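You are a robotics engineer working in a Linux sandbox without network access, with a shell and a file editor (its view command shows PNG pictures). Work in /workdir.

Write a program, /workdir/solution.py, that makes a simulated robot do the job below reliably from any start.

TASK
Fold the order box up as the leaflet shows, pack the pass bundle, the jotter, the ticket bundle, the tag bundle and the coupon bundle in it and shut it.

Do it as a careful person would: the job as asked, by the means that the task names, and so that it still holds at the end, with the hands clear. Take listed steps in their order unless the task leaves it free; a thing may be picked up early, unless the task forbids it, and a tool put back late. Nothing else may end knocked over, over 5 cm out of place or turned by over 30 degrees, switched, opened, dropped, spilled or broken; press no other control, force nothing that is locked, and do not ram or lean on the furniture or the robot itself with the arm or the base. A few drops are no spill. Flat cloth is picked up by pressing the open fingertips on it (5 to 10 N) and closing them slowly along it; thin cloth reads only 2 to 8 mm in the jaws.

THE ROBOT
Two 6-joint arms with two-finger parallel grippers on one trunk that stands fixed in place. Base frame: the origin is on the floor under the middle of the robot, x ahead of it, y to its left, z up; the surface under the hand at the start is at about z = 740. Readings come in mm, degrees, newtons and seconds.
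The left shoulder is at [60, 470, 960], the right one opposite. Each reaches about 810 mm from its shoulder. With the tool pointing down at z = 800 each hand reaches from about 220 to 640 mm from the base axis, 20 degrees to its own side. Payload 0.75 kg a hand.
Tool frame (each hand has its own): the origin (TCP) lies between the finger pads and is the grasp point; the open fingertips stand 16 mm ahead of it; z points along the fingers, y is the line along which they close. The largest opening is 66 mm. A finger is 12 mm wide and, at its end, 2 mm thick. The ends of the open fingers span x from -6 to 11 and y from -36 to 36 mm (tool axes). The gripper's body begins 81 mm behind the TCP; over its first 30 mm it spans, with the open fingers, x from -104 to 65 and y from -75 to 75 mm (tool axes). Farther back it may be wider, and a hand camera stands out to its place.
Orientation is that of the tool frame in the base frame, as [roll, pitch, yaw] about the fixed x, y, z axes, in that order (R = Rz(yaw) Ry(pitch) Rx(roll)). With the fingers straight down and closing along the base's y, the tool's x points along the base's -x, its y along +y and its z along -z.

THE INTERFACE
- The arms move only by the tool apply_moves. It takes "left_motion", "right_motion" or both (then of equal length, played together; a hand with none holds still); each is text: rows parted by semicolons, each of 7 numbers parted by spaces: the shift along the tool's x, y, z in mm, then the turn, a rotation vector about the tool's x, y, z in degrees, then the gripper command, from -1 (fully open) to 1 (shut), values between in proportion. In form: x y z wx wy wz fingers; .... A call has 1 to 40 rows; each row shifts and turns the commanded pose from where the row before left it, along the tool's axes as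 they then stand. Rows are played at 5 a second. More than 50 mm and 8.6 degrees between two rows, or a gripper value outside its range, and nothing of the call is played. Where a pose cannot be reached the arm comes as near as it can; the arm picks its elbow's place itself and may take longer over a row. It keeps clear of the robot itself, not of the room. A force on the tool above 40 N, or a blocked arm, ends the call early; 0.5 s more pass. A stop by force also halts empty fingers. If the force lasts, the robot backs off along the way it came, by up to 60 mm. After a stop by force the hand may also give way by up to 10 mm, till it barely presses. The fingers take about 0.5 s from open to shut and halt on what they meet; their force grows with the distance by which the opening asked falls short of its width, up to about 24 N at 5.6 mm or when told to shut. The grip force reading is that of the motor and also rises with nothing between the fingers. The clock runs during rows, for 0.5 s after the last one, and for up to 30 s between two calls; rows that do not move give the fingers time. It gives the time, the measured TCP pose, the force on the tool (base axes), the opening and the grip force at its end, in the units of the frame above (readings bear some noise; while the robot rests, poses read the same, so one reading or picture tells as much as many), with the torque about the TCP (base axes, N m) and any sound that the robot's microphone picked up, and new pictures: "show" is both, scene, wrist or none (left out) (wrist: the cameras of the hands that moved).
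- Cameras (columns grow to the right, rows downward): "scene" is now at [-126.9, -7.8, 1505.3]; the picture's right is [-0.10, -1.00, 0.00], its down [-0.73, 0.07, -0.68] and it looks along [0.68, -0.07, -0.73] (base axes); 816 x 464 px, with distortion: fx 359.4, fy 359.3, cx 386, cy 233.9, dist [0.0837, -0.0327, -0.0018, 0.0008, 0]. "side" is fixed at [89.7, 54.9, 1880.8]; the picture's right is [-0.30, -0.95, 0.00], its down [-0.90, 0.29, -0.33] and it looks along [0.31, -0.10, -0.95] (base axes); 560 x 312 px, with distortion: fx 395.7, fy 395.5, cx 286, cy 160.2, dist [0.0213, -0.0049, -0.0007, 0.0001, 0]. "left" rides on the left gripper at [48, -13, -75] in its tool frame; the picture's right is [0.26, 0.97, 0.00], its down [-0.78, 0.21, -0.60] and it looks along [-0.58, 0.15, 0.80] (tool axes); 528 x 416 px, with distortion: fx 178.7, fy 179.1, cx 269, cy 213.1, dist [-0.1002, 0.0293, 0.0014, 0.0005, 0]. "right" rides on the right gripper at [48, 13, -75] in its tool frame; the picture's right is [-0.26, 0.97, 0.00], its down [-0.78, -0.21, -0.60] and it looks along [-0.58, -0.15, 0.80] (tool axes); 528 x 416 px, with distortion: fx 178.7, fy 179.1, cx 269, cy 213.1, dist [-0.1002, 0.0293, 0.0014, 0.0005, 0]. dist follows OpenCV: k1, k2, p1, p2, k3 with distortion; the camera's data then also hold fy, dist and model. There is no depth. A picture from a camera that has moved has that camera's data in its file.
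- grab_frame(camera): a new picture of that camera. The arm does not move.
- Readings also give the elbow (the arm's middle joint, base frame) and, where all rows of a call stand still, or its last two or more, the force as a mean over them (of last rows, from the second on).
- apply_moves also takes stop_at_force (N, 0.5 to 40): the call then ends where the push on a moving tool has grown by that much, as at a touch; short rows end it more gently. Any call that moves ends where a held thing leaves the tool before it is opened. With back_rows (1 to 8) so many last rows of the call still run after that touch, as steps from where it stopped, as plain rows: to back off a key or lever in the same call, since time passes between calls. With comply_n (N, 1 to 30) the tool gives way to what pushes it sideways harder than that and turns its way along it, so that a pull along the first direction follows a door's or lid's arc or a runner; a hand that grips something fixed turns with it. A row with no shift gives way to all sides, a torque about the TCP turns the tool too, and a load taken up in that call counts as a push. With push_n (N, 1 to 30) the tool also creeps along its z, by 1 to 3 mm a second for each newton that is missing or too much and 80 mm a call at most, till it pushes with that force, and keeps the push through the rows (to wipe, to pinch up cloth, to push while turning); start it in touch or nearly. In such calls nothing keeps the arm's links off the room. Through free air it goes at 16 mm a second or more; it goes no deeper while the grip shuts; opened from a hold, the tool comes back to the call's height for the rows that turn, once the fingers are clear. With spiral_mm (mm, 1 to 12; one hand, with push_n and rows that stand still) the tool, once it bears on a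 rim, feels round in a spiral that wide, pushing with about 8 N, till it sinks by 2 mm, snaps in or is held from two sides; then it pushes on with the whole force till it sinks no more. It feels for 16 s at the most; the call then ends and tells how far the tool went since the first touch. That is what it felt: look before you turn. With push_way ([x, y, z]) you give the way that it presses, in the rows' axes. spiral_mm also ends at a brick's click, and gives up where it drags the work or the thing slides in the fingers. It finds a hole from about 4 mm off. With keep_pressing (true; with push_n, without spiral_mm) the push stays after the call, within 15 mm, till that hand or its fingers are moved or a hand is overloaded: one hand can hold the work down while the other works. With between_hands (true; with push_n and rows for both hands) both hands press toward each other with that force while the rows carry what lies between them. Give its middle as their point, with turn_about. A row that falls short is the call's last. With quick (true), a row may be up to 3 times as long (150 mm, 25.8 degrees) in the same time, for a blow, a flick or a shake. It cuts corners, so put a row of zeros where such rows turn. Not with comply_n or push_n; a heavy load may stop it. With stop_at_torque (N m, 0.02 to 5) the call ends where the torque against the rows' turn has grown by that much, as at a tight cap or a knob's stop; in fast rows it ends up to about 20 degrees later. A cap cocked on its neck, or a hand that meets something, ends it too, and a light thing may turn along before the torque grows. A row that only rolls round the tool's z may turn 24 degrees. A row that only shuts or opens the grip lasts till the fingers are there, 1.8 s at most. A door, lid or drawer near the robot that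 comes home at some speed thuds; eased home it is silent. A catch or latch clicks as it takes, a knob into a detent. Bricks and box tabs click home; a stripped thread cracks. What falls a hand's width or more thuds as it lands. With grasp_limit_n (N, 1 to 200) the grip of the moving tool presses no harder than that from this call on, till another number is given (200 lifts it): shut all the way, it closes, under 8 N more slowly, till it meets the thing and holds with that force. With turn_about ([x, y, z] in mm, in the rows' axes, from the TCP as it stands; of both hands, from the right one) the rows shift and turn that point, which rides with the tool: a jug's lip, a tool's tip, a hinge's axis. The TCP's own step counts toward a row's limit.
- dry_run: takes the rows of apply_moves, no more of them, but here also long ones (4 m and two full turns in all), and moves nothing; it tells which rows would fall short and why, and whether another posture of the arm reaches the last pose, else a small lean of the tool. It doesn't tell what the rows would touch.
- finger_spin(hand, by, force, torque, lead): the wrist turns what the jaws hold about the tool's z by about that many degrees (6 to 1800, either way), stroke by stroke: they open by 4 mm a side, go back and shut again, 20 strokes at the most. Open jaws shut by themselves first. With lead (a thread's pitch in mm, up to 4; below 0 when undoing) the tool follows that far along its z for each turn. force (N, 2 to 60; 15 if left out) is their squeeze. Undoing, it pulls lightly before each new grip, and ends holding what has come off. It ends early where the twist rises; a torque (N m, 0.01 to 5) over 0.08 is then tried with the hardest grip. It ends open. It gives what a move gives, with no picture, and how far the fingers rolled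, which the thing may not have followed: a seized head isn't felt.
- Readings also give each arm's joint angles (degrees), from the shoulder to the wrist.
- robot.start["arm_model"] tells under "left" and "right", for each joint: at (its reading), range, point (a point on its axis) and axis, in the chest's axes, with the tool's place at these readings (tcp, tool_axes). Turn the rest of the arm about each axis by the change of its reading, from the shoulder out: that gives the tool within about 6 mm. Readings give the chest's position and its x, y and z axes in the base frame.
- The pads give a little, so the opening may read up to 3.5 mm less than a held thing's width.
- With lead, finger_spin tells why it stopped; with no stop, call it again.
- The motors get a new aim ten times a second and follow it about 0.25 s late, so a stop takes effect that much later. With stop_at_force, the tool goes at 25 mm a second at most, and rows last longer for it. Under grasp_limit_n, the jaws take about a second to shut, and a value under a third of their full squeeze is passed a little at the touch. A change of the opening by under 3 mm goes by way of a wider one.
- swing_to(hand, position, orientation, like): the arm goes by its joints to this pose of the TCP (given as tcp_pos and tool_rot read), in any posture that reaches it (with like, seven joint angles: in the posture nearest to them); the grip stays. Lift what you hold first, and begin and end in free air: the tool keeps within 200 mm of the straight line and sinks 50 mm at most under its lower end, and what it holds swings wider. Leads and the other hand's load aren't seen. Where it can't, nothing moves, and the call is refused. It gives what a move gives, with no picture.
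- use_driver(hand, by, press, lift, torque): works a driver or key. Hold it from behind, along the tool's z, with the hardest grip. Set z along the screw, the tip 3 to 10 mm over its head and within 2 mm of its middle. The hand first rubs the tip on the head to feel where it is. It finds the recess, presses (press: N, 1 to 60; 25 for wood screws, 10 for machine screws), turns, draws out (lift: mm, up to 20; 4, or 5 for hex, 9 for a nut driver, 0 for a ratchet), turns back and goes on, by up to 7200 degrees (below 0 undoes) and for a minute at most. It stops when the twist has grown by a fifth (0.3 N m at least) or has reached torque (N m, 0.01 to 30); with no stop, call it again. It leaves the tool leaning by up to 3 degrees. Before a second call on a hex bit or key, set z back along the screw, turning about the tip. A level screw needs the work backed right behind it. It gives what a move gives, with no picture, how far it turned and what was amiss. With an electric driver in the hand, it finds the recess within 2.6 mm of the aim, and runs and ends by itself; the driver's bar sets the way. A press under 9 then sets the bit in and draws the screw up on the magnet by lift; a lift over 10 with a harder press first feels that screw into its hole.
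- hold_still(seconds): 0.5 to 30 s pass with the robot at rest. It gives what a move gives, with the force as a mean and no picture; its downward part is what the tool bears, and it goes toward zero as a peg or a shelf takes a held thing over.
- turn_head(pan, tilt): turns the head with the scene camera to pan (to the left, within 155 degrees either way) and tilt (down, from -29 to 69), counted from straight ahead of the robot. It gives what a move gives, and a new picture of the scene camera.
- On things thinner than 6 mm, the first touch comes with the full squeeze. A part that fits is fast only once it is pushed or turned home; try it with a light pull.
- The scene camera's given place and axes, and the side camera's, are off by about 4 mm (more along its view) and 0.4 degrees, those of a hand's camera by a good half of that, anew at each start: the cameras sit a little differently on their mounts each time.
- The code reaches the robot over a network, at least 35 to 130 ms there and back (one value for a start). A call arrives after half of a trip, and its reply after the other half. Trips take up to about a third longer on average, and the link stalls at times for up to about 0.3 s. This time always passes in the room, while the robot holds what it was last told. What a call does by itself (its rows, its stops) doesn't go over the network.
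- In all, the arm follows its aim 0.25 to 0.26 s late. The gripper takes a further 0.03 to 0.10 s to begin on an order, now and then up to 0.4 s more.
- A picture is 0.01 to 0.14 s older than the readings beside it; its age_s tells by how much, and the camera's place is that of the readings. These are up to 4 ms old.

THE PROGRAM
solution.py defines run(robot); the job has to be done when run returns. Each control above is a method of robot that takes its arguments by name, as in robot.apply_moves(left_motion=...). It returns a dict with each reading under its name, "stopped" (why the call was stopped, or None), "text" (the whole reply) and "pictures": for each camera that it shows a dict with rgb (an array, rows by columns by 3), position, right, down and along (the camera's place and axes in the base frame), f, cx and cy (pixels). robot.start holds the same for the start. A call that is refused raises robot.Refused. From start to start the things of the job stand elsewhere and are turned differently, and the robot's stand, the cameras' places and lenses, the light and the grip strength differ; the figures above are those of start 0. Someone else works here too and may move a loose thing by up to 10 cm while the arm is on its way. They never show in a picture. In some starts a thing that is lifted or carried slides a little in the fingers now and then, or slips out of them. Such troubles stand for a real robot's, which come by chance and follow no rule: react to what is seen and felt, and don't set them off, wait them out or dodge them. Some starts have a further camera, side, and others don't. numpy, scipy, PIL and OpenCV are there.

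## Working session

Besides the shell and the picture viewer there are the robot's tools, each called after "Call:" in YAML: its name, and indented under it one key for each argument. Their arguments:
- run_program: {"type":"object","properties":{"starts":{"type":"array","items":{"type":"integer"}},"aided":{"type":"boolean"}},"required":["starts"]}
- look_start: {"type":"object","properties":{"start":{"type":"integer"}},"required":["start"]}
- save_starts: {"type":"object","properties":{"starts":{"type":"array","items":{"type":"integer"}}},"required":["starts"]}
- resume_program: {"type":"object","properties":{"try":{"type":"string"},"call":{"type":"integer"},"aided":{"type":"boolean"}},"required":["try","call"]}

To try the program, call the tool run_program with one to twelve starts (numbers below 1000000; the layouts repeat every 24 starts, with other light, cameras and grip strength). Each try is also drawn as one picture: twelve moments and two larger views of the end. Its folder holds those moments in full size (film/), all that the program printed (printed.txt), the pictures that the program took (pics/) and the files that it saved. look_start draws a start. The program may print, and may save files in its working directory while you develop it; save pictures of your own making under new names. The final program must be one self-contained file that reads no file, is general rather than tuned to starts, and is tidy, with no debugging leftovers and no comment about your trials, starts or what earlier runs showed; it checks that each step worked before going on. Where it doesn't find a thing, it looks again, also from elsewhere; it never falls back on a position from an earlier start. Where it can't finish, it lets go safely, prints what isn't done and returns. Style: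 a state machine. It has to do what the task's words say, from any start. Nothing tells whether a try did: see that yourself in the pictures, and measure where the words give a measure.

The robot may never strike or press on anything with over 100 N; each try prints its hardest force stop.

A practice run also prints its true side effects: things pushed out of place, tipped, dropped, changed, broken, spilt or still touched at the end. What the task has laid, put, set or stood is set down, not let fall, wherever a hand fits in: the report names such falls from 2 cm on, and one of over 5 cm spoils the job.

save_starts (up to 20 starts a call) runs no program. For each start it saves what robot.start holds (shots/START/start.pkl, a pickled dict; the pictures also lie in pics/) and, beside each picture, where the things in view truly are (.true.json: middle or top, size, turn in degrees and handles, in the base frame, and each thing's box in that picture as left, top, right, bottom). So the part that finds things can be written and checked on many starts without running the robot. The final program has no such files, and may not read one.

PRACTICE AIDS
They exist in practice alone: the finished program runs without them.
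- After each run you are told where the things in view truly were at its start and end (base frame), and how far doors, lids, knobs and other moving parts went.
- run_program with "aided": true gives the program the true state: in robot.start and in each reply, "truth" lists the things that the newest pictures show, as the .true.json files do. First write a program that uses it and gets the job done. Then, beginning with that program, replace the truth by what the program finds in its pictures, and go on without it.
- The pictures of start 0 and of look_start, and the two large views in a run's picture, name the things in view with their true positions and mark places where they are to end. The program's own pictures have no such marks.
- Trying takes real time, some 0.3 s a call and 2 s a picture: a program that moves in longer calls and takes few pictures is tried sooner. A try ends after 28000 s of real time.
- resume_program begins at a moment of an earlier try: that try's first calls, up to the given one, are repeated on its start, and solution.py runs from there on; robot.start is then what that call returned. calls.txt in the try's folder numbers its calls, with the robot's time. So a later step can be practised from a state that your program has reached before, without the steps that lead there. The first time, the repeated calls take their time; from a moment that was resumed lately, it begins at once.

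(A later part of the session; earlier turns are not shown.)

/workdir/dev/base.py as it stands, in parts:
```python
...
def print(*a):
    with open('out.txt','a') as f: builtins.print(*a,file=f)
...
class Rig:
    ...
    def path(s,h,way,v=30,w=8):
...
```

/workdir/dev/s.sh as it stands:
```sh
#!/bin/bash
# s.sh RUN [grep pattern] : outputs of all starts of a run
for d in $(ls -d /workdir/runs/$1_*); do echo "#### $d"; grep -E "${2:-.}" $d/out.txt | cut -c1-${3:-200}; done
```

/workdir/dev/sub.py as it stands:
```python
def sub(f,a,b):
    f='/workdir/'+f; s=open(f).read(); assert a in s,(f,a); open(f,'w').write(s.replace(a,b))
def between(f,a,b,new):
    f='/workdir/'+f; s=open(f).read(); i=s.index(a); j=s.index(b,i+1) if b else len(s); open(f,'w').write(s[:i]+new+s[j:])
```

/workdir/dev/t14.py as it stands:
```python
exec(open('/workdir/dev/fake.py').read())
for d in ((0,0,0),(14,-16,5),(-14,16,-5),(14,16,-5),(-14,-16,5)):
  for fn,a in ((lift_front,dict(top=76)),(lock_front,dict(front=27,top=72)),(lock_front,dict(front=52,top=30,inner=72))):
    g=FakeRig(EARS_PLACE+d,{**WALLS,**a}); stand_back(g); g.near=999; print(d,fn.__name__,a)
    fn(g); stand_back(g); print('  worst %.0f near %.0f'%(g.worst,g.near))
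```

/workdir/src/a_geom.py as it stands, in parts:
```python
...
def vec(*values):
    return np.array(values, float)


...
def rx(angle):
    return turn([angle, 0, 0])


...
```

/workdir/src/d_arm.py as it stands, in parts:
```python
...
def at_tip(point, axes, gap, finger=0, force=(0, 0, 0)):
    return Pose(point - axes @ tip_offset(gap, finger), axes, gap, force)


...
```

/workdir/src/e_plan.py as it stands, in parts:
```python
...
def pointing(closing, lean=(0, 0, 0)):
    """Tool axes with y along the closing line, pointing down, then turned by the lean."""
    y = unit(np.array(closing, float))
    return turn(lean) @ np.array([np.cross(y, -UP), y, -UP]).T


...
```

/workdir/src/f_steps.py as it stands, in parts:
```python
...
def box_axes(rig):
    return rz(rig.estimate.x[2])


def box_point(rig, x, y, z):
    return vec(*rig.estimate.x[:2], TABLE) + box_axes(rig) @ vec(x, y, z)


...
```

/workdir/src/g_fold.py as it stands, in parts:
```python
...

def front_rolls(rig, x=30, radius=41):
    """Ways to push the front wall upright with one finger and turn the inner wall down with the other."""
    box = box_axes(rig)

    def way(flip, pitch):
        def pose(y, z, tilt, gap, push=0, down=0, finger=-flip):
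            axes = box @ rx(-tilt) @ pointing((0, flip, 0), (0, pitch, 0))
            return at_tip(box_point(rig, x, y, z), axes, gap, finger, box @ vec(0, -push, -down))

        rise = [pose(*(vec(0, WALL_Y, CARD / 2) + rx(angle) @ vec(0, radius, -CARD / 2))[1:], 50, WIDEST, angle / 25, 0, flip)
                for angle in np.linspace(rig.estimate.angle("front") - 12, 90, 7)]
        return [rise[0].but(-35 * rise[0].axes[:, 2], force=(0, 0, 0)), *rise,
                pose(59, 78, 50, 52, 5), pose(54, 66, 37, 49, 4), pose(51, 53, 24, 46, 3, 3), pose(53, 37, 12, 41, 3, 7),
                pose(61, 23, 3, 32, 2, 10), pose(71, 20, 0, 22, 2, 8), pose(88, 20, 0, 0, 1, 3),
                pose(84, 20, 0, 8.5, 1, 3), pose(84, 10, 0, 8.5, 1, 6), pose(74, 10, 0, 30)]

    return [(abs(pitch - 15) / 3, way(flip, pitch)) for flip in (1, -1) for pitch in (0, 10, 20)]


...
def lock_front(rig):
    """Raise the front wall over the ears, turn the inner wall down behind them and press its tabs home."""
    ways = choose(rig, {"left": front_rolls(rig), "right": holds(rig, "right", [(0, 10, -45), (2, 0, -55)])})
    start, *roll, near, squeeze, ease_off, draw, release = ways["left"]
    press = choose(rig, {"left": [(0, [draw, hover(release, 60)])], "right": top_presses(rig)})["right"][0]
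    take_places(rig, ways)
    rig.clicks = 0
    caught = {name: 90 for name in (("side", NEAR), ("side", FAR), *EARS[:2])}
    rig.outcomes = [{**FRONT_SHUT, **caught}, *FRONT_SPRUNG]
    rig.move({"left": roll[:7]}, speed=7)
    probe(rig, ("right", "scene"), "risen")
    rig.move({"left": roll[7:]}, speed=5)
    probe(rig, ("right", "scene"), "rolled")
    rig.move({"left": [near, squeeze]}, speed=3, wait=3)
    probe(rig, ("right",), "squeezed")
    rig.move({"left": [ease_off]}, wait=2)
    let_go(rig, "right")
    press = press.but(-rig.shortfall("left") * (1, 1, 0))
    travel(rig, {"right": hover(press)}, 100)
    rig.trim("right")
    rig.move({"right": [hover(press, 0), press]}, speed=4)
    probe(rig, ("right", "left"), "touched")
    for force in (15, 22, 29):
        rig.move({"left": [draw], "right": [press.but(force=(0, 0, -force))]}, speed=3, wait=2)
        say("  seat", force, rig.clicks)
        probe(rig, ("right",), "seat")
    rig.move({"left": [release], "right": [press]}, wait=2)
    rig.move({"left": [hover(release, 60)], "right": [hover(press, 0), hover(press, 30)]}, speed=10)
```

Call:
resume_program:
  try: "049_start3"
  call: 198
  aided: true

```text
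start 3: the program ran to its end; ended at 830 s after 274 calls; force stops 0; side effects: none; picture: runs/050_start3/film.png
truly, at the start (base frame, mm): order box middle [467.0, 58.0, 741.0], turned 172.0 degrees; pass bundle middle [311.0, 389.0, 748.0], turned 57.0 degrees; order box inside top [467.0, 56.0, 743.0], turned 172.0 degrees; jotter middle [520.0, 360.0, 748.0], turned 168.0 degrees; ticket bundle middle [379.0, -480.0, 748.0], turned -46.0 degrees; tag bundle middle [557.0, -350.0, 748.0], turned -171.0 degrees; coupon bundle middle [546.0, -469.0, 748.0], turned -33.0 degrees; order box right side middle [346.0, 74.0, 741.0], turned to 0.0 degrees (shut 90.0, open 0.0); order box right front ear middle [362.0, 191.0, 741.0], turned to -0.0 degrees (shut 90.0, open 0.0); order box right back ear middle [330.0, -41.0, 741.0], turned to 0.0 degrees (shut 90.0, open 0.0); order box right lid wing middle [325.0, -158.0, 741.0], turned to 0.0 degrees (shut 90.0, open 0.0); order box lid middle [436.0, -170.0, 741.0], turned to 0.0 degrees (shut 90.0, open 0.0); order box front wall middle [483.0, 174.0, 741.0], turned to -0.0 degrees (shut 90.0, open 0.0); order box lid flap middle [421.0, -276.0, 741.0], turned to 0.0 degrees (shut 90.0, open 0.0); order box back wall middle [451.0, -59.0, 741.0], turned to -0.0 degrees (shut 90.0, open 0.0); order box wall top middle [487.0, 202.0, 741.0], turned to -0.0 degrees (shut 90.0, open 0.0)
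truly, at the end (base frame, mm): order box middle [422.0, 45.0, 741.0], turned -178.0 degrees; pass bundle middle [465.0, 67.0, 751.0], turned 91.0 degrees; order box inside top [422.0, 43.0, 743.0], turned -178.0 degrees; jotter middle [466.0, 74.0, 767.0], turned 92.0 degrees; ticket bundle middle [377.0, 52.0, 751.0], turned 92.0 degrees; tag bundle middle [380.0, 58.0, 767.0], turned -85.0 degrees; coupon bundle middle [421.0, -18.0, 751.0], turned 3.0 degrees; order box lid flap middle [434.0, -271.0, 763.0], turned to 88.6 degrees (shut 90.0, open 0.0); order box right lid wing middle [340.0, -191.0, 761.0], turned to 92.1 degrees (shut 90.0, open 0.0); order box lid middle [431.0, -184.0, 741.0], turned to -0.0 degrees (shut 90.0, open 0.0); order box wall top middle [418.0, 133.0, 792.0], turned to 92.3 degrees (shut 90.0, open 0.0); order box right front ear middle [351.0, 130.0, 767.0], turned to 89.6 degrees (shut 90.0, open 0.0); order box front wall middle [418.0, 137.0, 767.0], turned to 89.5 degrees (shut 90.0, open 0.0); order box inner wall middle [418.0, 129.0, 767.0], turned to 86.9 degrees (shut 90.0, open 0.0); order box left lid wing middle [521.0, -184.0, 761.0], turned to 94.9 degrees (shut 90.0, open 0.0); order box left front ear middle [486.0, 136.0, 767.0], turned to 89.6 degrees (shut 90.0, open 0.0)
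truly, parts that move: order box right side turns from 90 (shut) to 0 (open) degrees: 0 at the start, 0 to 149.6 on the way, 89.5 at the end; order box right front ear turns from 90 (shut) to 0 (open) degrees: -0 at the start, -39.7 to 146.3 on the way, 89.6 at the end; order box right back ear turns from 90 (shut) to 0 (open) degrees: 0 at the start, -39.7 to 136.3 on the way, 77.8 at the end; order box right lid wing turns from 90 (shut) to 0 (open) degrees: 0 at the start, 0 to 164.3 on the way, 92.1 at the end; order box lid turns from 90 (shut) to 0 (open) degrees: 0 at the start, -0.2 to 0.1 on the way, -0 at the end; order box front wall turns from 90 (shut) to 0 (open) degrees: -0 at the start, -0.1 to 90.5 on the way, 89.5 at the end; order box lid flap turns from 90 (shut) to 0 (open) degrees: 0 at the start, 0 to 161.6 on the way, 88.6 at the end; order box back wall turns from 90 (shut) to 0 (open) degrees: -0 at the start, -0.1 to 0.4 on the way, 0 at the end
```

```bash
cd /workdir && cat > dev/g.sh <<'EOF'
#!/bin/bash
# g.sh RUN [regex] [n lines]
/workdir/dev/s.sh $1 "${2:-MARK|TROUBLE|PROBE|clicks|seat|GIVE|fold|peak|pinch|fit|tipped|Error}" 220 | sed -E 's/Enf[0-9]+ Eff[0-9]+ Enb[0-9]+ Efb[0-9]+/E/g; s/F(89|90|91) T(89|90|91) I(89|90|91)/FTI/g; s/Sn(8[6-9]|9[01]) Sf(8[6-9]|9[01])/SS/g' | cut -c1-170 | head -${3:-100}
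EOF
chmod +x dev/g.sh; dev/g.sh 050
```

```text
#### /workdir/runs/050_start3
   PROBE lifted 204 || (402 5 0) F52 T50 Sn85 Sf87 Enf84 Eff85 Enb78
  fit [89.9 89.5] (396 5 -0.3) F25 T49 I13 SS E || (402 5 0) F26 T57 Sn85 Sf87 E
   PROBE risen 217 || (403 3 -1) F74 T53 Sn84 Sf86 Eff88 Enb78 Efb84
   PROBE rolled 220 || (404 1 -1) F69 T79 I34 SS Eff90 Enb78 Efb84
   PROBE squeezed 222 || (403 1 -1) F69 T71 I45 SS Eff89 Enb78 Efb84
   PROBE touched 228 || (403 4 -1) F70 T69 I48 SS E
  seat 15 0
   PROBE seat 230 || (403 5 -1) F76 T28 I96 SS E
  seat 22 0
   PROBE seat 232 || (403 5 -1) F77 T26 I99 SS E
  seat 29 0
   PROBE seat 234 || (404 6 0) F80 T14 I113 SS E
  fit [91.2 96.7 96.4 95.8 95.4] (401 7 6.5) F44 T49 I53 SS E || (407 7 7) F44 T34 I66 SS E
  fit [93.] (390 1 3.4) F44 T49 I53 SS E || (396 1 3) F44 T34 I66 SS E
   PROBE risen 269 || (396 1 3) F90 T34 I66 SS Eff90 Enb78 Efb84
   PROBE rolled 272 || (396 0 3) F88 T67 I86 Sf88 E
   PROBE squeezed 274 || (397 0 3) F90 T70 I110 Sf88 E
   PROBE touched 280 || (398 0 3 tilt1) F90 T80 I101 SS E
  seat 15 2
   PROBE seat 282 || (397 0 3) F90 T83 I97 SS E
  seat 22 2
   PROBE seat 284 || (397 0 3) FTI SS E
  seat 29 2
   PROBE seat 286 || (397 0 3) F90 T92 I88 SS E
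  fit [97.  95.2 93.9 94.5 88.2] (391 -0 3.1) F90 T72 I94 SS E || (397 0 3) F90 T93 I86 SS E
== MARK lock the front wall call 292 t 515.6 (391 -0 3.1) F90 T72 I94 SS E || (397 0 3) F90 T93 I86 SS E
  fit [93.6] (412 29 0.6) F90 T72 I94 SS E || (418 29 1) F90 T93 I86 SS E
== MARK pack the pass bundle call 316 t 551.7 (412 29 0.6) F90 T72 I94 SS E || (418 29 1) F90 T93 I86 SS E
== MARK pack the jotter call 330 t 573.5 (412 29 0.6) F90 T72 I94 SS E || (418 29 1) F90 T93 I86 SS E
== MARK pack the ticket bundle call 344 t 598.2 (412 29 0.6) F90 T72 I94 SS E || (418 29 1) F89 T92 I87 SS E
== MARK pack the tag bundle call 358 t 621.8 (412 29 0.6) F90 T72 I94 SS E || (418 29 1) F89 T92 I87 SS E
== MARK pack the coupon bundle call 386 t 668.4 (412 29 0.6) F90 T72 I94 SS E || (423 34 2) F90 T92 I87 SS E
  TROUBLE 388 work the box has been moved
  fit [91.2] (418 36 1.9) F90 T72 I94 SS E || (423 34 2) F90 T92 I87 SS E
  pinch ('wing', -1) [1.2 0.2 1.1]
  pinched [0.5 0.2 0.9] 48.1 10.2
  tipped 43.2 9.5
   PROBE tipped 402 || (423 35 2) T92 I87 Sn89 Wn42 Enf90 Enb78
  fit [92.9] (420 37 2.3) F90 T72 I94 SS Wn13 E || (424 36 2) F90 T92 I87 Sn89 Wn17 Enf90 Eff90 Enb78
  fold ('wing', -1) 160 short [0.1 0.8 2.6]
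  fold ('wing', -1) 160 short [-0.1  0.9  2.2]
  fold ('wing', -1) 160 short [0.8 1.1 0.8]
  at peak [ 1.   0.4 -0.4] [-2.8, -0.9, -0.3]
   PROBE peak 415 || (423 37 3) SS Wn157 Enb78 Efb80
  fit [94.3 85.7 92.1] (419 38 2.7) F90 T72 I94 SS Wn97 E || (423 37 3) F90 T92 I87 SS Wn92 E
== MARK fold in the near wing call 421 t 728.6 (419 38 2.7) F90 T72 I94 SS Wn97 E || (423 37 3) F90 T92 I87 SS Wn92 E
  pinch ('wing', 1) [-0.2 -1.1  0.7]
  pinched [-0.9 -1.1  0.6] 51.0 10.2
  tipped 34.8 0.0
   PROBE tipped 427 || (423 37 3) F90 T92 I87 Wf14 Enf90 Efb80
  fit [94.9] (418 38 2.2) F90 T72 I94 SS Wn97 Wf14 E || (422 38 2) F90 T92 I87 Sn90 Wn92 Wf14 Enf90 Eff90 Efb80
  fold ('wing', 1) 160 short [ 2.1 -1.5  3.9]
  fold ('wing', 1) 160 short [ 4.1 -0.3  4.1]
  fold ('wing', 1) 160 short [ 3.7 -0.3  2.5]
  at peak [-2.5 -0.  -3.9] [-3.7, -2.0, 2.8]
   PROBE peak 440 || (423 39 2) SS Wn92 Wf153 Enb78 Efb80
  fit [91.5 91.1 81.8] (418 39 1.7) F90 T72 I94 SS Wn97 Wf98 E || (422 39 2) F90 T92 I87 SS Wn92 Wf153 E
== MARK fold in the far wing call 446 t 775.7 (418 39 1.7) F90 T72 I94 SS Wn97 Wf98 E || (422 39 2) F90 T92 I87 SS Wn92 Wf153 E
  pinch flap [-1.2 -0.8  0.7]
  pinched [-1.3  0.1  0.6] 51.0 11.1
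  tipped 41.8 8.3
   PROBE tipped 452 || (422 40 2) F90 T92 I87 P41 Sn90 Wn92 Wf95 Enf90
  fit [91.7] (419 43 1.9) F90 T72 I94 P16 SS Wn97 Wf98 E || (423 42 2) F90 T92 I87 P17 Sn90 Wn92 Wf95 Enf90 Eff90
  fold flap 153 short [ 3.8 -5.7  3.1]
  fold flap 153 short [ 4.5 -4.3  3.2]
  fold flap 153 short [ 1.5 -0.2  0.7]
  at peak [-0.7  1.6 -0.3] [-1.1, 0.2, -0.9]
   PROBE peak 465 || (423 43 2) P151 SS Wn92 Wf95 Enb78 Efb80
  fit [88.1 84.1 83.2] (417 45 2.2) F90 T72 I94 P90 SS Wn97 Wf98 E || (422 45 2) F90 T92 I87 P89 SS Wn92 Wf95 E
== MARK fold in the lid's flap call 471 t 826.5 (417 45 2.2) F90 T72 I94 P90 SS Wn97 Wf98 E || (422 45 2) F90 T92 I87 P89 SS Wn92 Wf95 E
```

```bash
cd /workdir && python3 - <<'EOF'
import sys; sys.path.insert(0,'/workdir/dev')
from sub import *
between('src/g_fold.py','def front_rolls','    return [(abs(pitch - 15)','''def front_rolls(rig, x=30):
    """Ways to push the front wall upright, turn the inner wall down, squeeze both together and let go."""
    box = box_axes(rig)

    def way(flip, pitch):
        def pose(y, z, tilt, gap, push=0, down=0):
            axes = box @ rx(-tilt) @ pointing((0, flip, 0), (0, pitch, 0))
            return at_tip(box_point(rig, x, y, z), axes, gap, -flip, box @ vec(0, -push, -down))
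        return [pose(165, 54, 50, 52), pose(140, 56, 50, 52, 1), pose(120, 63, 50, 52, 2), pose(103, 69, 50, 52, 3),
                pose(82, 75, 50, 52, 4), pose(59, 78, 50, 52, 5), pose(54, 66, 37, 49, 4), pose(51, 53, 24, 46, 3, 3),
                pose(53, 37, 12, 41, 3, 7), pose(61, 23, 3, 32, 2, 10), pose(71, 20, 0, 22, 2, 8), pose(88, 20, 0, 0, 1, 3),
                pose(84, 20, 0, 8.5, 1, 3), pose(84, 10, 0, 8.5, 1, 6), pose(74, 10, 0, 30)]

''')
sub('src/g_fold.py','roll[:7]','roll[:5]'); sub('src/g_fold.py','roll[7:]','roll[5:]')
EOF
python3 dev/t14.py | grep  "TIGHT\|Err\|Trouble"; sed -n '/pack the tag/,/TROUBLE/p' runs/050_start3/out.txt | cut -c1-200; python3 dev/l.py 50 358 386 | cut -c1-150 | grep -v "^[0-9]* \["
```

```text
   TIGHT left 2.7 [431.7  73.3 760. ] [-41.   67.3  34.1 -14.3  92.8 -45. ] lock_front
   TIGHT left 2.7 [431.7  73.3 760. ] [-41.   67.3  34.1 -14.3  92.8 -45. ] lock_front
   TIGHT left 1.6 [446.  100.1 760. ] [-39.2  68.4  31.8 -11.1  96.5 -33.8] lock_front
   TIGHT left 2.3 [446.6 106.3 750. ] [-38.7  67.7  35.1 -11.   93.9 -32.8] lock_front
   TIGHT left 2.3 [446.6 106.3 750. ] [-38.7  67.7  35.1 -11.   93.9 -32.8] lock_front
   TIGHT left 2.3 [446.6 106.3 750. ] [-38.7  67.7  35.1 -11.   93.9 -32.8] lock_front
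   TIGHT left 2.4 [446.6 106.7 750. ] [-38.6  67.6  35.3 -10.9  93.8 -32.8] lock_front
   TIGHT left 1.6 [446.  100.1 760. ] [-39.2  68.4  31.8 -11.1  96.5 -33.8] lock_front
   TIGHT left 2.3 [446.6 106.3 750. ] [-38.7  67.7  35.1 -11.   93.9 -32.8] lock_front
   TIGHT left 2.3 [446.6 106.3 750. ] [-38.7  67.7  35.1 -11.   93.9 -32.8] lock_front
   TIGHT left 2.3 [446.6 106.3 750. ] [-38.7  67.7  35.1 -11.   93.9 -32.8] lock_front
   TIGHT left 2.4 [446.6 106.7 750. ] [-38.6  67.6  35.3 -10.9  93.8 -32.8] lock_front
== MARK pack the tag bundle call 358 t 621.8 (412 29 0.6) F90 T72 I94 Sn91 Sf91 Enf85 Eff84 Enb82 Efb84 || (418 29 1) F89 T92 I87 Sn89 Sf90 Enf90 Eff90 Enb78 Efb84
  transfer coupon bundle right 12
  see coupon bundle right [ 543. -469.  -34.] 0.77 rival 0.31 [0.77, 0.07] off [-2.5 -1.6] -1 z0 tilt 0
  transfer coupon bundle right 12
  touch 1.2 [-6.1, 0.2, 12.6]
  see coupon bundle right [ 428.9 -178.8  168.9] 0.60 rival 0.10 [0.09, 0.6] off [-31.4  -1.8] 180 z29 tilt 0
  slid 26.3
  confirm 0.99 [0.3 0.8 0. ]
  down [1.7 4.3 1. ]
  see coupon bundle right [439.6 -28.3   2. ] 0.75 rival 0.26 [0.14, 0.75] off [-4.4 -0.1] 0 z3 tilt 0
  transfer coupon bundle right -1
  see coupon bundle right [439.6 -28.3   0. ] 0.73 rival 0.28 [0.08, 0.73] off [-4.4 -0.1] -2 z3 tilt 0
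  transfer coupon bundle right -1
  touch -0.4 [-3.5, -3.8, 7.8]
  see coupon bundle right [434.3 -32.  -11.7] 0.58 rival 0.12 [0.08, 0.58] off [-10.9  -4.6] -14 z67 tilt 0
  slid -6.0
  confirm 0.99 [3.9 2.9 1.2]
  down [ 1.   1.5 -2.5]
  see coupon bundle right [415.6 -28.3   4. ] 0.70 rival 0.28 [0.06, 0.7] off [-6.4  0.1] 1 z3 tilt 0
== MARK pack the coupon bundle call 386 t 668.4 (412 29 0.6) F90 T72 I94 Sn91 Sf91 Enf85 Eff84 Enb82 Efb84 || (423 34 2) F90 T92 I87 Sn89 Sf90 Enf90 Eff90 Enb78 Efb80
  choose {'right': 20}
  confirm 0.99 [4.9 6.5 1.3]
  TROUBLE 388 work the box has been moved
359 t627 r tip [ 121.6 -499.2   83.9] err [-0.2 -2.1 -3.6] z [-0. -0. -1.] F [-1.3 -0.9  2.1] gap 65.5 /66 0.0  
361 t629 r tip [ 127.3 -499.8   25.5] err [ 1.4 -0.6 -2. ] z [ 0. -0. -1.] F [ 0.5 -0.   2.1] gap 54.5 /55 0.1  
362 t631 r tip [ 126.1 -499.7    1.2] err [ 0.3 -0.5  2.7] z [ 0. -0. -1.] F [-6.1  0.3 12.6] gap 54.2 /55 0.1  
363 t633 r tip [ 124.4 -499.8    1.7] err [-1.5 -0.6 -2. ] z [-0. -0. -1.] F [ 5.   0.1 -0.9] gap 38.9 /31 21.8  
364 t637 r tip [  40.7 -212.    29.1] err [-1.1  1.3 -1.4] z [ 0.  0. -1.] F [-5.  -3.8  1.1] gap 38.9 /31 21.9  
366 t640 r tip [ 20.4 -60.6  67.9] err [-3.   0.4 -0.6] z [ 0.  0. -1.] F [-6.3 -6.8  0.5] gap 38.9 /31 21.6  
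368 t641 r tip [ 18.2 -63.4   9.1] err [-4.9 -2.2 -5.5] z [-0. -0. -1.] F [-4.9 -6.1  1.6] gap 38.9 /31 21.7  
369 t643 r tip [ 25.1 -56.7   6.5] err [1.8 4.3 1. ] z [ 0.  0. -1.] F [-7.6 -6.9  9.7] gap 38.9 /31 22.1  
370 t644 r tip [ 27.8 -55.    6.7] err [4.3 6.  1.2] z [ 0.  0. -1.] F [-3.  -2.3 -1.7] gap 46.1 /46 0.5  
371 t646 r tip [ 26.7 -58.2  94.4] err [ 3.4  2.9 -3.1] z [ 0. -0. -1.] F [ 0.6  1.7 -3.4] gap 66.1 /66 0.1  
373 t648 r tip [ 10.2 -59.4  80.6] err [-1.8 -1.5 -9.9] z [-0. -0. -1.] F [3.3 4.2 0. ] gap 66.1 /66 0.1  
375 t655 r tip [ 25.6 -59.6  26.5] err [-1.5 -2.2 -4. ] z [ 0. -0. -1.] F [-5.4 -6.7  0.8] gap 55.1 /55 0.0  
376 t657 r tip [ 28.1 -56.4   2.6] err [1.  1.  1.1] z [ 0. -0. -1.] F [-3.5 -3.8  7.8] gap 55.1 /55 0.3  
377 t659 r tip [ 27.6 -57.4   3.1] err [ 0.5 -0.  -2. ] z [ 0. -0. -1.] F [2.4 3.9 0.2] gap 38.9 /31 25.7  
378 t660 r tip [ 27.8 -56.   66.5] err [ 0.7  1.3 -2. ] z [ 0. -0. -1.] F [ 1.   1.4 -4.3] gap 38.9 /31 25.7  
380 t662 r tip [  2.5 -59.2  65.6] err [-0.6  1.9 -2.9] z [ 0. -0. -1.] F [ 7.1  9.6 -2.5] gap 38.9 /31 26.0  
382 t663 r tip [  0.9 -61.4   8.2] err [-2.1 -0.2 -6.3] z [-0. -0. -1.] F [-3.6 -5.3  1.1] gap 38.9 /31 25.8  
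383 t665 r tip [  4.1 -59.6   3. ] err [ 1.1  1.5 -2.5] z [ 0. -0. -1.] F [-6.7 -8.1  7.7] gap 38.9 /31 25.9  
384 t666 r tip [  7.2 -58.4   4.4] err [ 4.1  2.5 -1.2] z [ 0.  0. -1.] F [-0.1 -0.5 -2.5] gap 46.1 /46 0.2  
385 t668 r tip [  6.8 -58.1  93.4] err [ 3.8  3.  -4.1] z [ 0. -0. -1.] F [ 1.1  0.6 -4.2] gap 66.1 /66 0.1  
```

View /workdir/runs/050_start3/film.png

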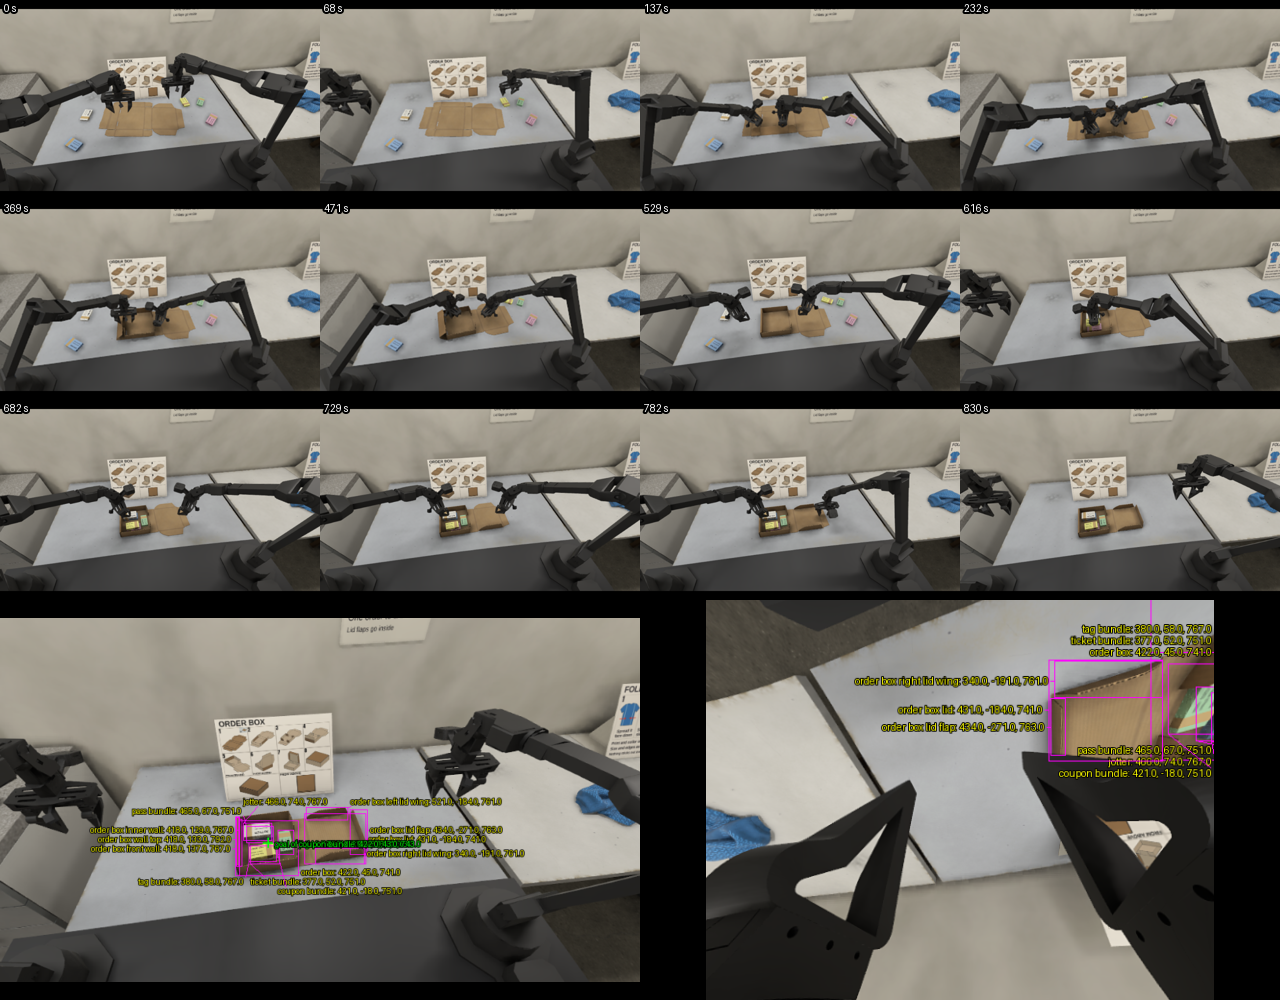

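```bash
cd /workdir && python3 -c "
from PIL import Image
for n in ('a','b','l0','l13','l2','l4'):
    print(n,Image.open('pics/'+n+'.png').size)
"; ls runs/00[1-4]_*/ | head -60
```

```text
a (1568, 720)
b (1500, 1400)
l0 (900, 460)
l13 (900, 460)
l2 (900, 460)
l4 (900, 460)
runs/002_start1/:
pics

runs/004_start0/:
calls.txt
film
film.png
pics
printed.txt
solution.py
```

```bash
cd /workdir; ls; ls src dev; wc -l src/*; cat src/h_lid.py src/i_job.py
```

```text
dev
pics
runs
shots
solution.py
src
start0
dev:
b.py
base.py
e1.py
e10.py
e11.py
e12.py
e13.py
e14.py
e15.py
e16.py
e17.py
e18.py
e19.py
e2.py
e20.py
e21.py
e3.py
e4.py
e5.py
e6.py
e7.py
e8.py
e9.py
fake.py
fit1.py
fit2.pkl
fit2.py
fit3.py
fit4.py
fit5.py
fit6.py
fit7.py
full.py
g.sh
harness.py
kin.py
l.py
m.py
mosaic.py
o.sh
old_e_steps.py
s.sh
src_old
sub.py
t1.py
t10.py
t11.py
t12.py
t13.py
t14.py
t2.py
t3.py
t4.py
t5.py
t6.py
t7.py
t8.py
t9.py
u.py
v.py
w.py

src:
a_geom.py
b_box.py
c_vision.py
c_wbundles.py
d_arm.py
e_plan.py
f_steps.py
g_fold.py
g_pack.py
h_lid.py
i_job.py
  104 src/a_geom.py
  100 src/b_box.py
  277 src/c_vision.py
   81 src/c_wbundles.py
  192 src/d_arm.py
  118 src/e_plan.py
  161 src/f_steps.py
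  260 src/g_fold.py
  255 src/g_pack.py
   45 src/h_lid.py
  146 src/i_job.py
 1739 total


def lid_point(rig, back, lid, x, along, depth):
    """A point of the lid at these crease angles: so far from its hinge and so far off its inner face."""
    hinge = vec(x, -WALL_Y, CARD / 2) + rx(-back) @ vec(0, LID_Y + WALL_Y, 0)
    return box_point(rig, *(hinge + rx(-back - lid) @ vec(0, -along, depth)))


def lid_lifts(rig, top=75):
    """Ways to take a wing between the fingers and lift the lid by it."""
    box = box_axes(rig)

    def way(side, flip, first, last):
        def pose(total, gap):
            tilt = first + (last - first) * total / top
            point = lid_point(rig, 0.6 * total, 0.4 * total, side * (WING_X - 1.5), 110, 28)
            axes = box @ rx(-tilt) @ pointing((flip, 0, 0))
            return Pose(point - axes @ vec(3, 0, 8), axes, gap)
        return [pose(0, 40), *[pose(total, 0) for total in np.linspace(0, top, 9)], pose(top / 2, 0), pose(top / 2, 30)]

    return [((top - last + first) / 3, way(side, flip, first, last)) for side in (NEAR, FAR) for flip in (1, -1)
            for first in (-25, -35) for last in (20, 30, 40)]


def lid_pushes(rig, start):
    """Ways to get the fingertips behind the raised lid and push it over onto the box."""
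    box = box_axes(rig)

    def way(swivel, last):
        poses = []
        for total in (start - 10, 45, 60, 75, 90, 105, 120, 135, 150, 160, 170, 175, 180):
            back = min(0.6 * total, 90)
            lean = np.interp(total, (75, 150), (50, last))
            axes = box @ leaning(90 - swivel * total / 180, lean)
            point = lid_point(rig, back, total - back, 0, np.interp(total, (45, 120), (150, 115)), -CARD / 2)
            poses.append(at_tip(point, axes, 50))
        return [poses[0].but(box @ vec(0, -45, 0))] + poses

    return [(last / 10, way(swivel, last)) for swivel in (0, 20, 35) for last in (10, 20, 30)]


def braces(rig):
    """Ways to stand the left hand's fingertips against the front wall from outside."""
    box = box_axes(rig)
    return [(lean / 10, [at_tip(box_point(rig, 0, WALL_Y + 7, 20), box @ leaning(-90, lean), 56)]) for lean in (30, 40, 50)]
# -------------------------------------------------------- the state machine

SIDES_PLACE, EARS_PLACE, PACKING_PLACE = vec(412, 35, 0), vec(395, 5, 0), vec(412, 28, 0)

# A stage has a place for the box, a test of what has been seen, and a step that is repeated till the test holds.
Stage = namedtuple("Stage", "title place focus done step tries")


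def fold_stage(title, name, place, focus=0):
    def step(rig):
        (fold_over if raised(rig, name) > max(12 - 3 * rig.pinches, 3) else pinch_up)(rig, name)
    return Stage(title, place, focus, lambda rig: raised(rig, name) > FOLDS[name].least, step, 10)


def ear_stage(title, name):
    return Stage(title, EARS_PLACE, 0, lambda rig: rig.estimate.angle(name) > 65, lambda rig: turn_ear(rig, name), 4)


def front_stage():
    def step(rig):
        (lock_front if rig.estimate.angle("front") > 17 else lift_front)(rig)
    return Stage("lock the front wall", EARS_PLACE, 0, lambda rig: rig.estimate.angle("front") > 82, step, 8)


def pack_stage(name):
    def done(rig):
        bundle, target = rig.bundles.get(name), berth(rig, name)
        if bundle and max(np.linalg.norm((bundle.place - target.place)[:2]), abs(wrap(bundle.place[2] - target.place[2], 180))) < 8:
            rig.packed.append(name)
        return name in rig.packed

    def step(rig):
        rig.bundles.update({packed: berth(rig, packed) for packed in rig.packed})
        find_bundles(rig, [name])
        move_bundle(rig, name, berth(rig, name))
        return "decide"
    return Stage("pack the " + name, PACKING_PLACE, 0, done, step, 12)


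STAGES = [
    fold_stage("raise the near side wall", ("side", NEAR), SIDES_PLACE),
    fold_stage("raise the far side wall", ("side", FAR), SIDES_PLACE),
    *[ear_stage("turn in ear %d" % number, name) for number, name in enumerate(EARS, 1)],
    fold_stage("crease the front wall's top", "top", EARS_PLACE),
    front_stage(),
    *[pack_stage(name) for name in BUNDLES],
    fold_stage("fold in the near wing", ("wing", NEAR), PACKING_PLACE, -120),
    fold_stage("fold in the far wing", ("wing", FAR), PACKING_PLACE, -120),
    fold_stage("fold in the lid's flap", "flap", PACKING_PLACE, -120),
]


class Job:
    """Each state is a method that gives the name of the next state; trouble leads to "recover"."""

    def __init__(self, rig):
        self.rig = rig
        self.stages = list(STAGES)
        self.calibrated = False
        self.tries = Counter()
        self.trouble = None

    def run(self, state="survey"):
        while state != "end":
            try:
                state = getattr(self, state)()
            except (Trouble, self.rig.robot.Refused) as trouble:
                say("  TROUBLE", self.rig.robot.n, state, trouble)
                self.trouble = trouble
                state = "recover" if self.may_try("recover", 8) else "give_up"

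    def may_try(self, what, limit):
        self.tries[what] += 1
        return self.tries[what] <= limit

    def survey(self):
        for hand in HANDS:
            self.rig.swing(hand, rest_pose(hand))
        search_box(self.rig)
        calibrate(self.rig)
        self.calibrated = True
        mark(self.rig, "cal", len(self.stages))
        return "decide"

    def decide(self):
        while self.stages and self.stages[0].done(self.rig):
            mark(self.rig, self.stages[0].title, len(self.stages) - 1)
            del self.stages[0]
            self.tries.clear()
        if not self.stages:
            return "finish"
        self.rig.focus = self.stages[0].focus
        off = abs(self.stages[0].place - self.rig.estimate.x[PLACE])
        return "clear" if (off > (14, 16, 5)).any() else "work"

    def clear(self):
        """Put a bundle that lies in the box's way aside."""
        rig = self.rig
        loose = [name for name in BUNDLES if name not in rig.packed]
        find_bundles(rig, loose)
        swept = swept_by(rig, [stage.place for stage in self.stages])
        in_way = [name for name in loose if rig.bundles[name].distance(swept) < CLEARANCE]
        if not in_way:
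            return "slide"
        if not self.may_try("clear", 20):
            return "give_up"
        move_bundle(rig, in_way[0], parking_place(rig, in_way[0], swept))
        return "clear"

    def slide(self):
        if not self.may_try("slide", 6):
            return "give_up"
        slide_box(self.rig, self.stages[0].place)
        return "inspect"

    def work(self):
        stage = self.stages[0]
        if not self.may_try("work", stage.tries):
            return "give_up"
        return stage.step(self.rig) or "inspect"

    def inspect(self):
        inspect(self.rig)
        return "decide"

    def recover(self):
        back_off(self.rig)
        return "inspect" if self.calibrated else "survey"

    def finish(self):
        rest(self.rig)
        return "end"

    def give_up(self):
        print("Not done:", "; ".join(stage.title for stage in self.stages), "| last trouble:", self.trouble)
        say("GIVE UP")
        for way_out in (back_off, rest):
            try:
                way_out(self.rig)
            except (Trouble, self.rig.robot.Refused) as trouble:
                print("The hands could not be taken clear:", trouble)
        return "end"


def run(robot):
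    Job(Rig(robot)).run()
```

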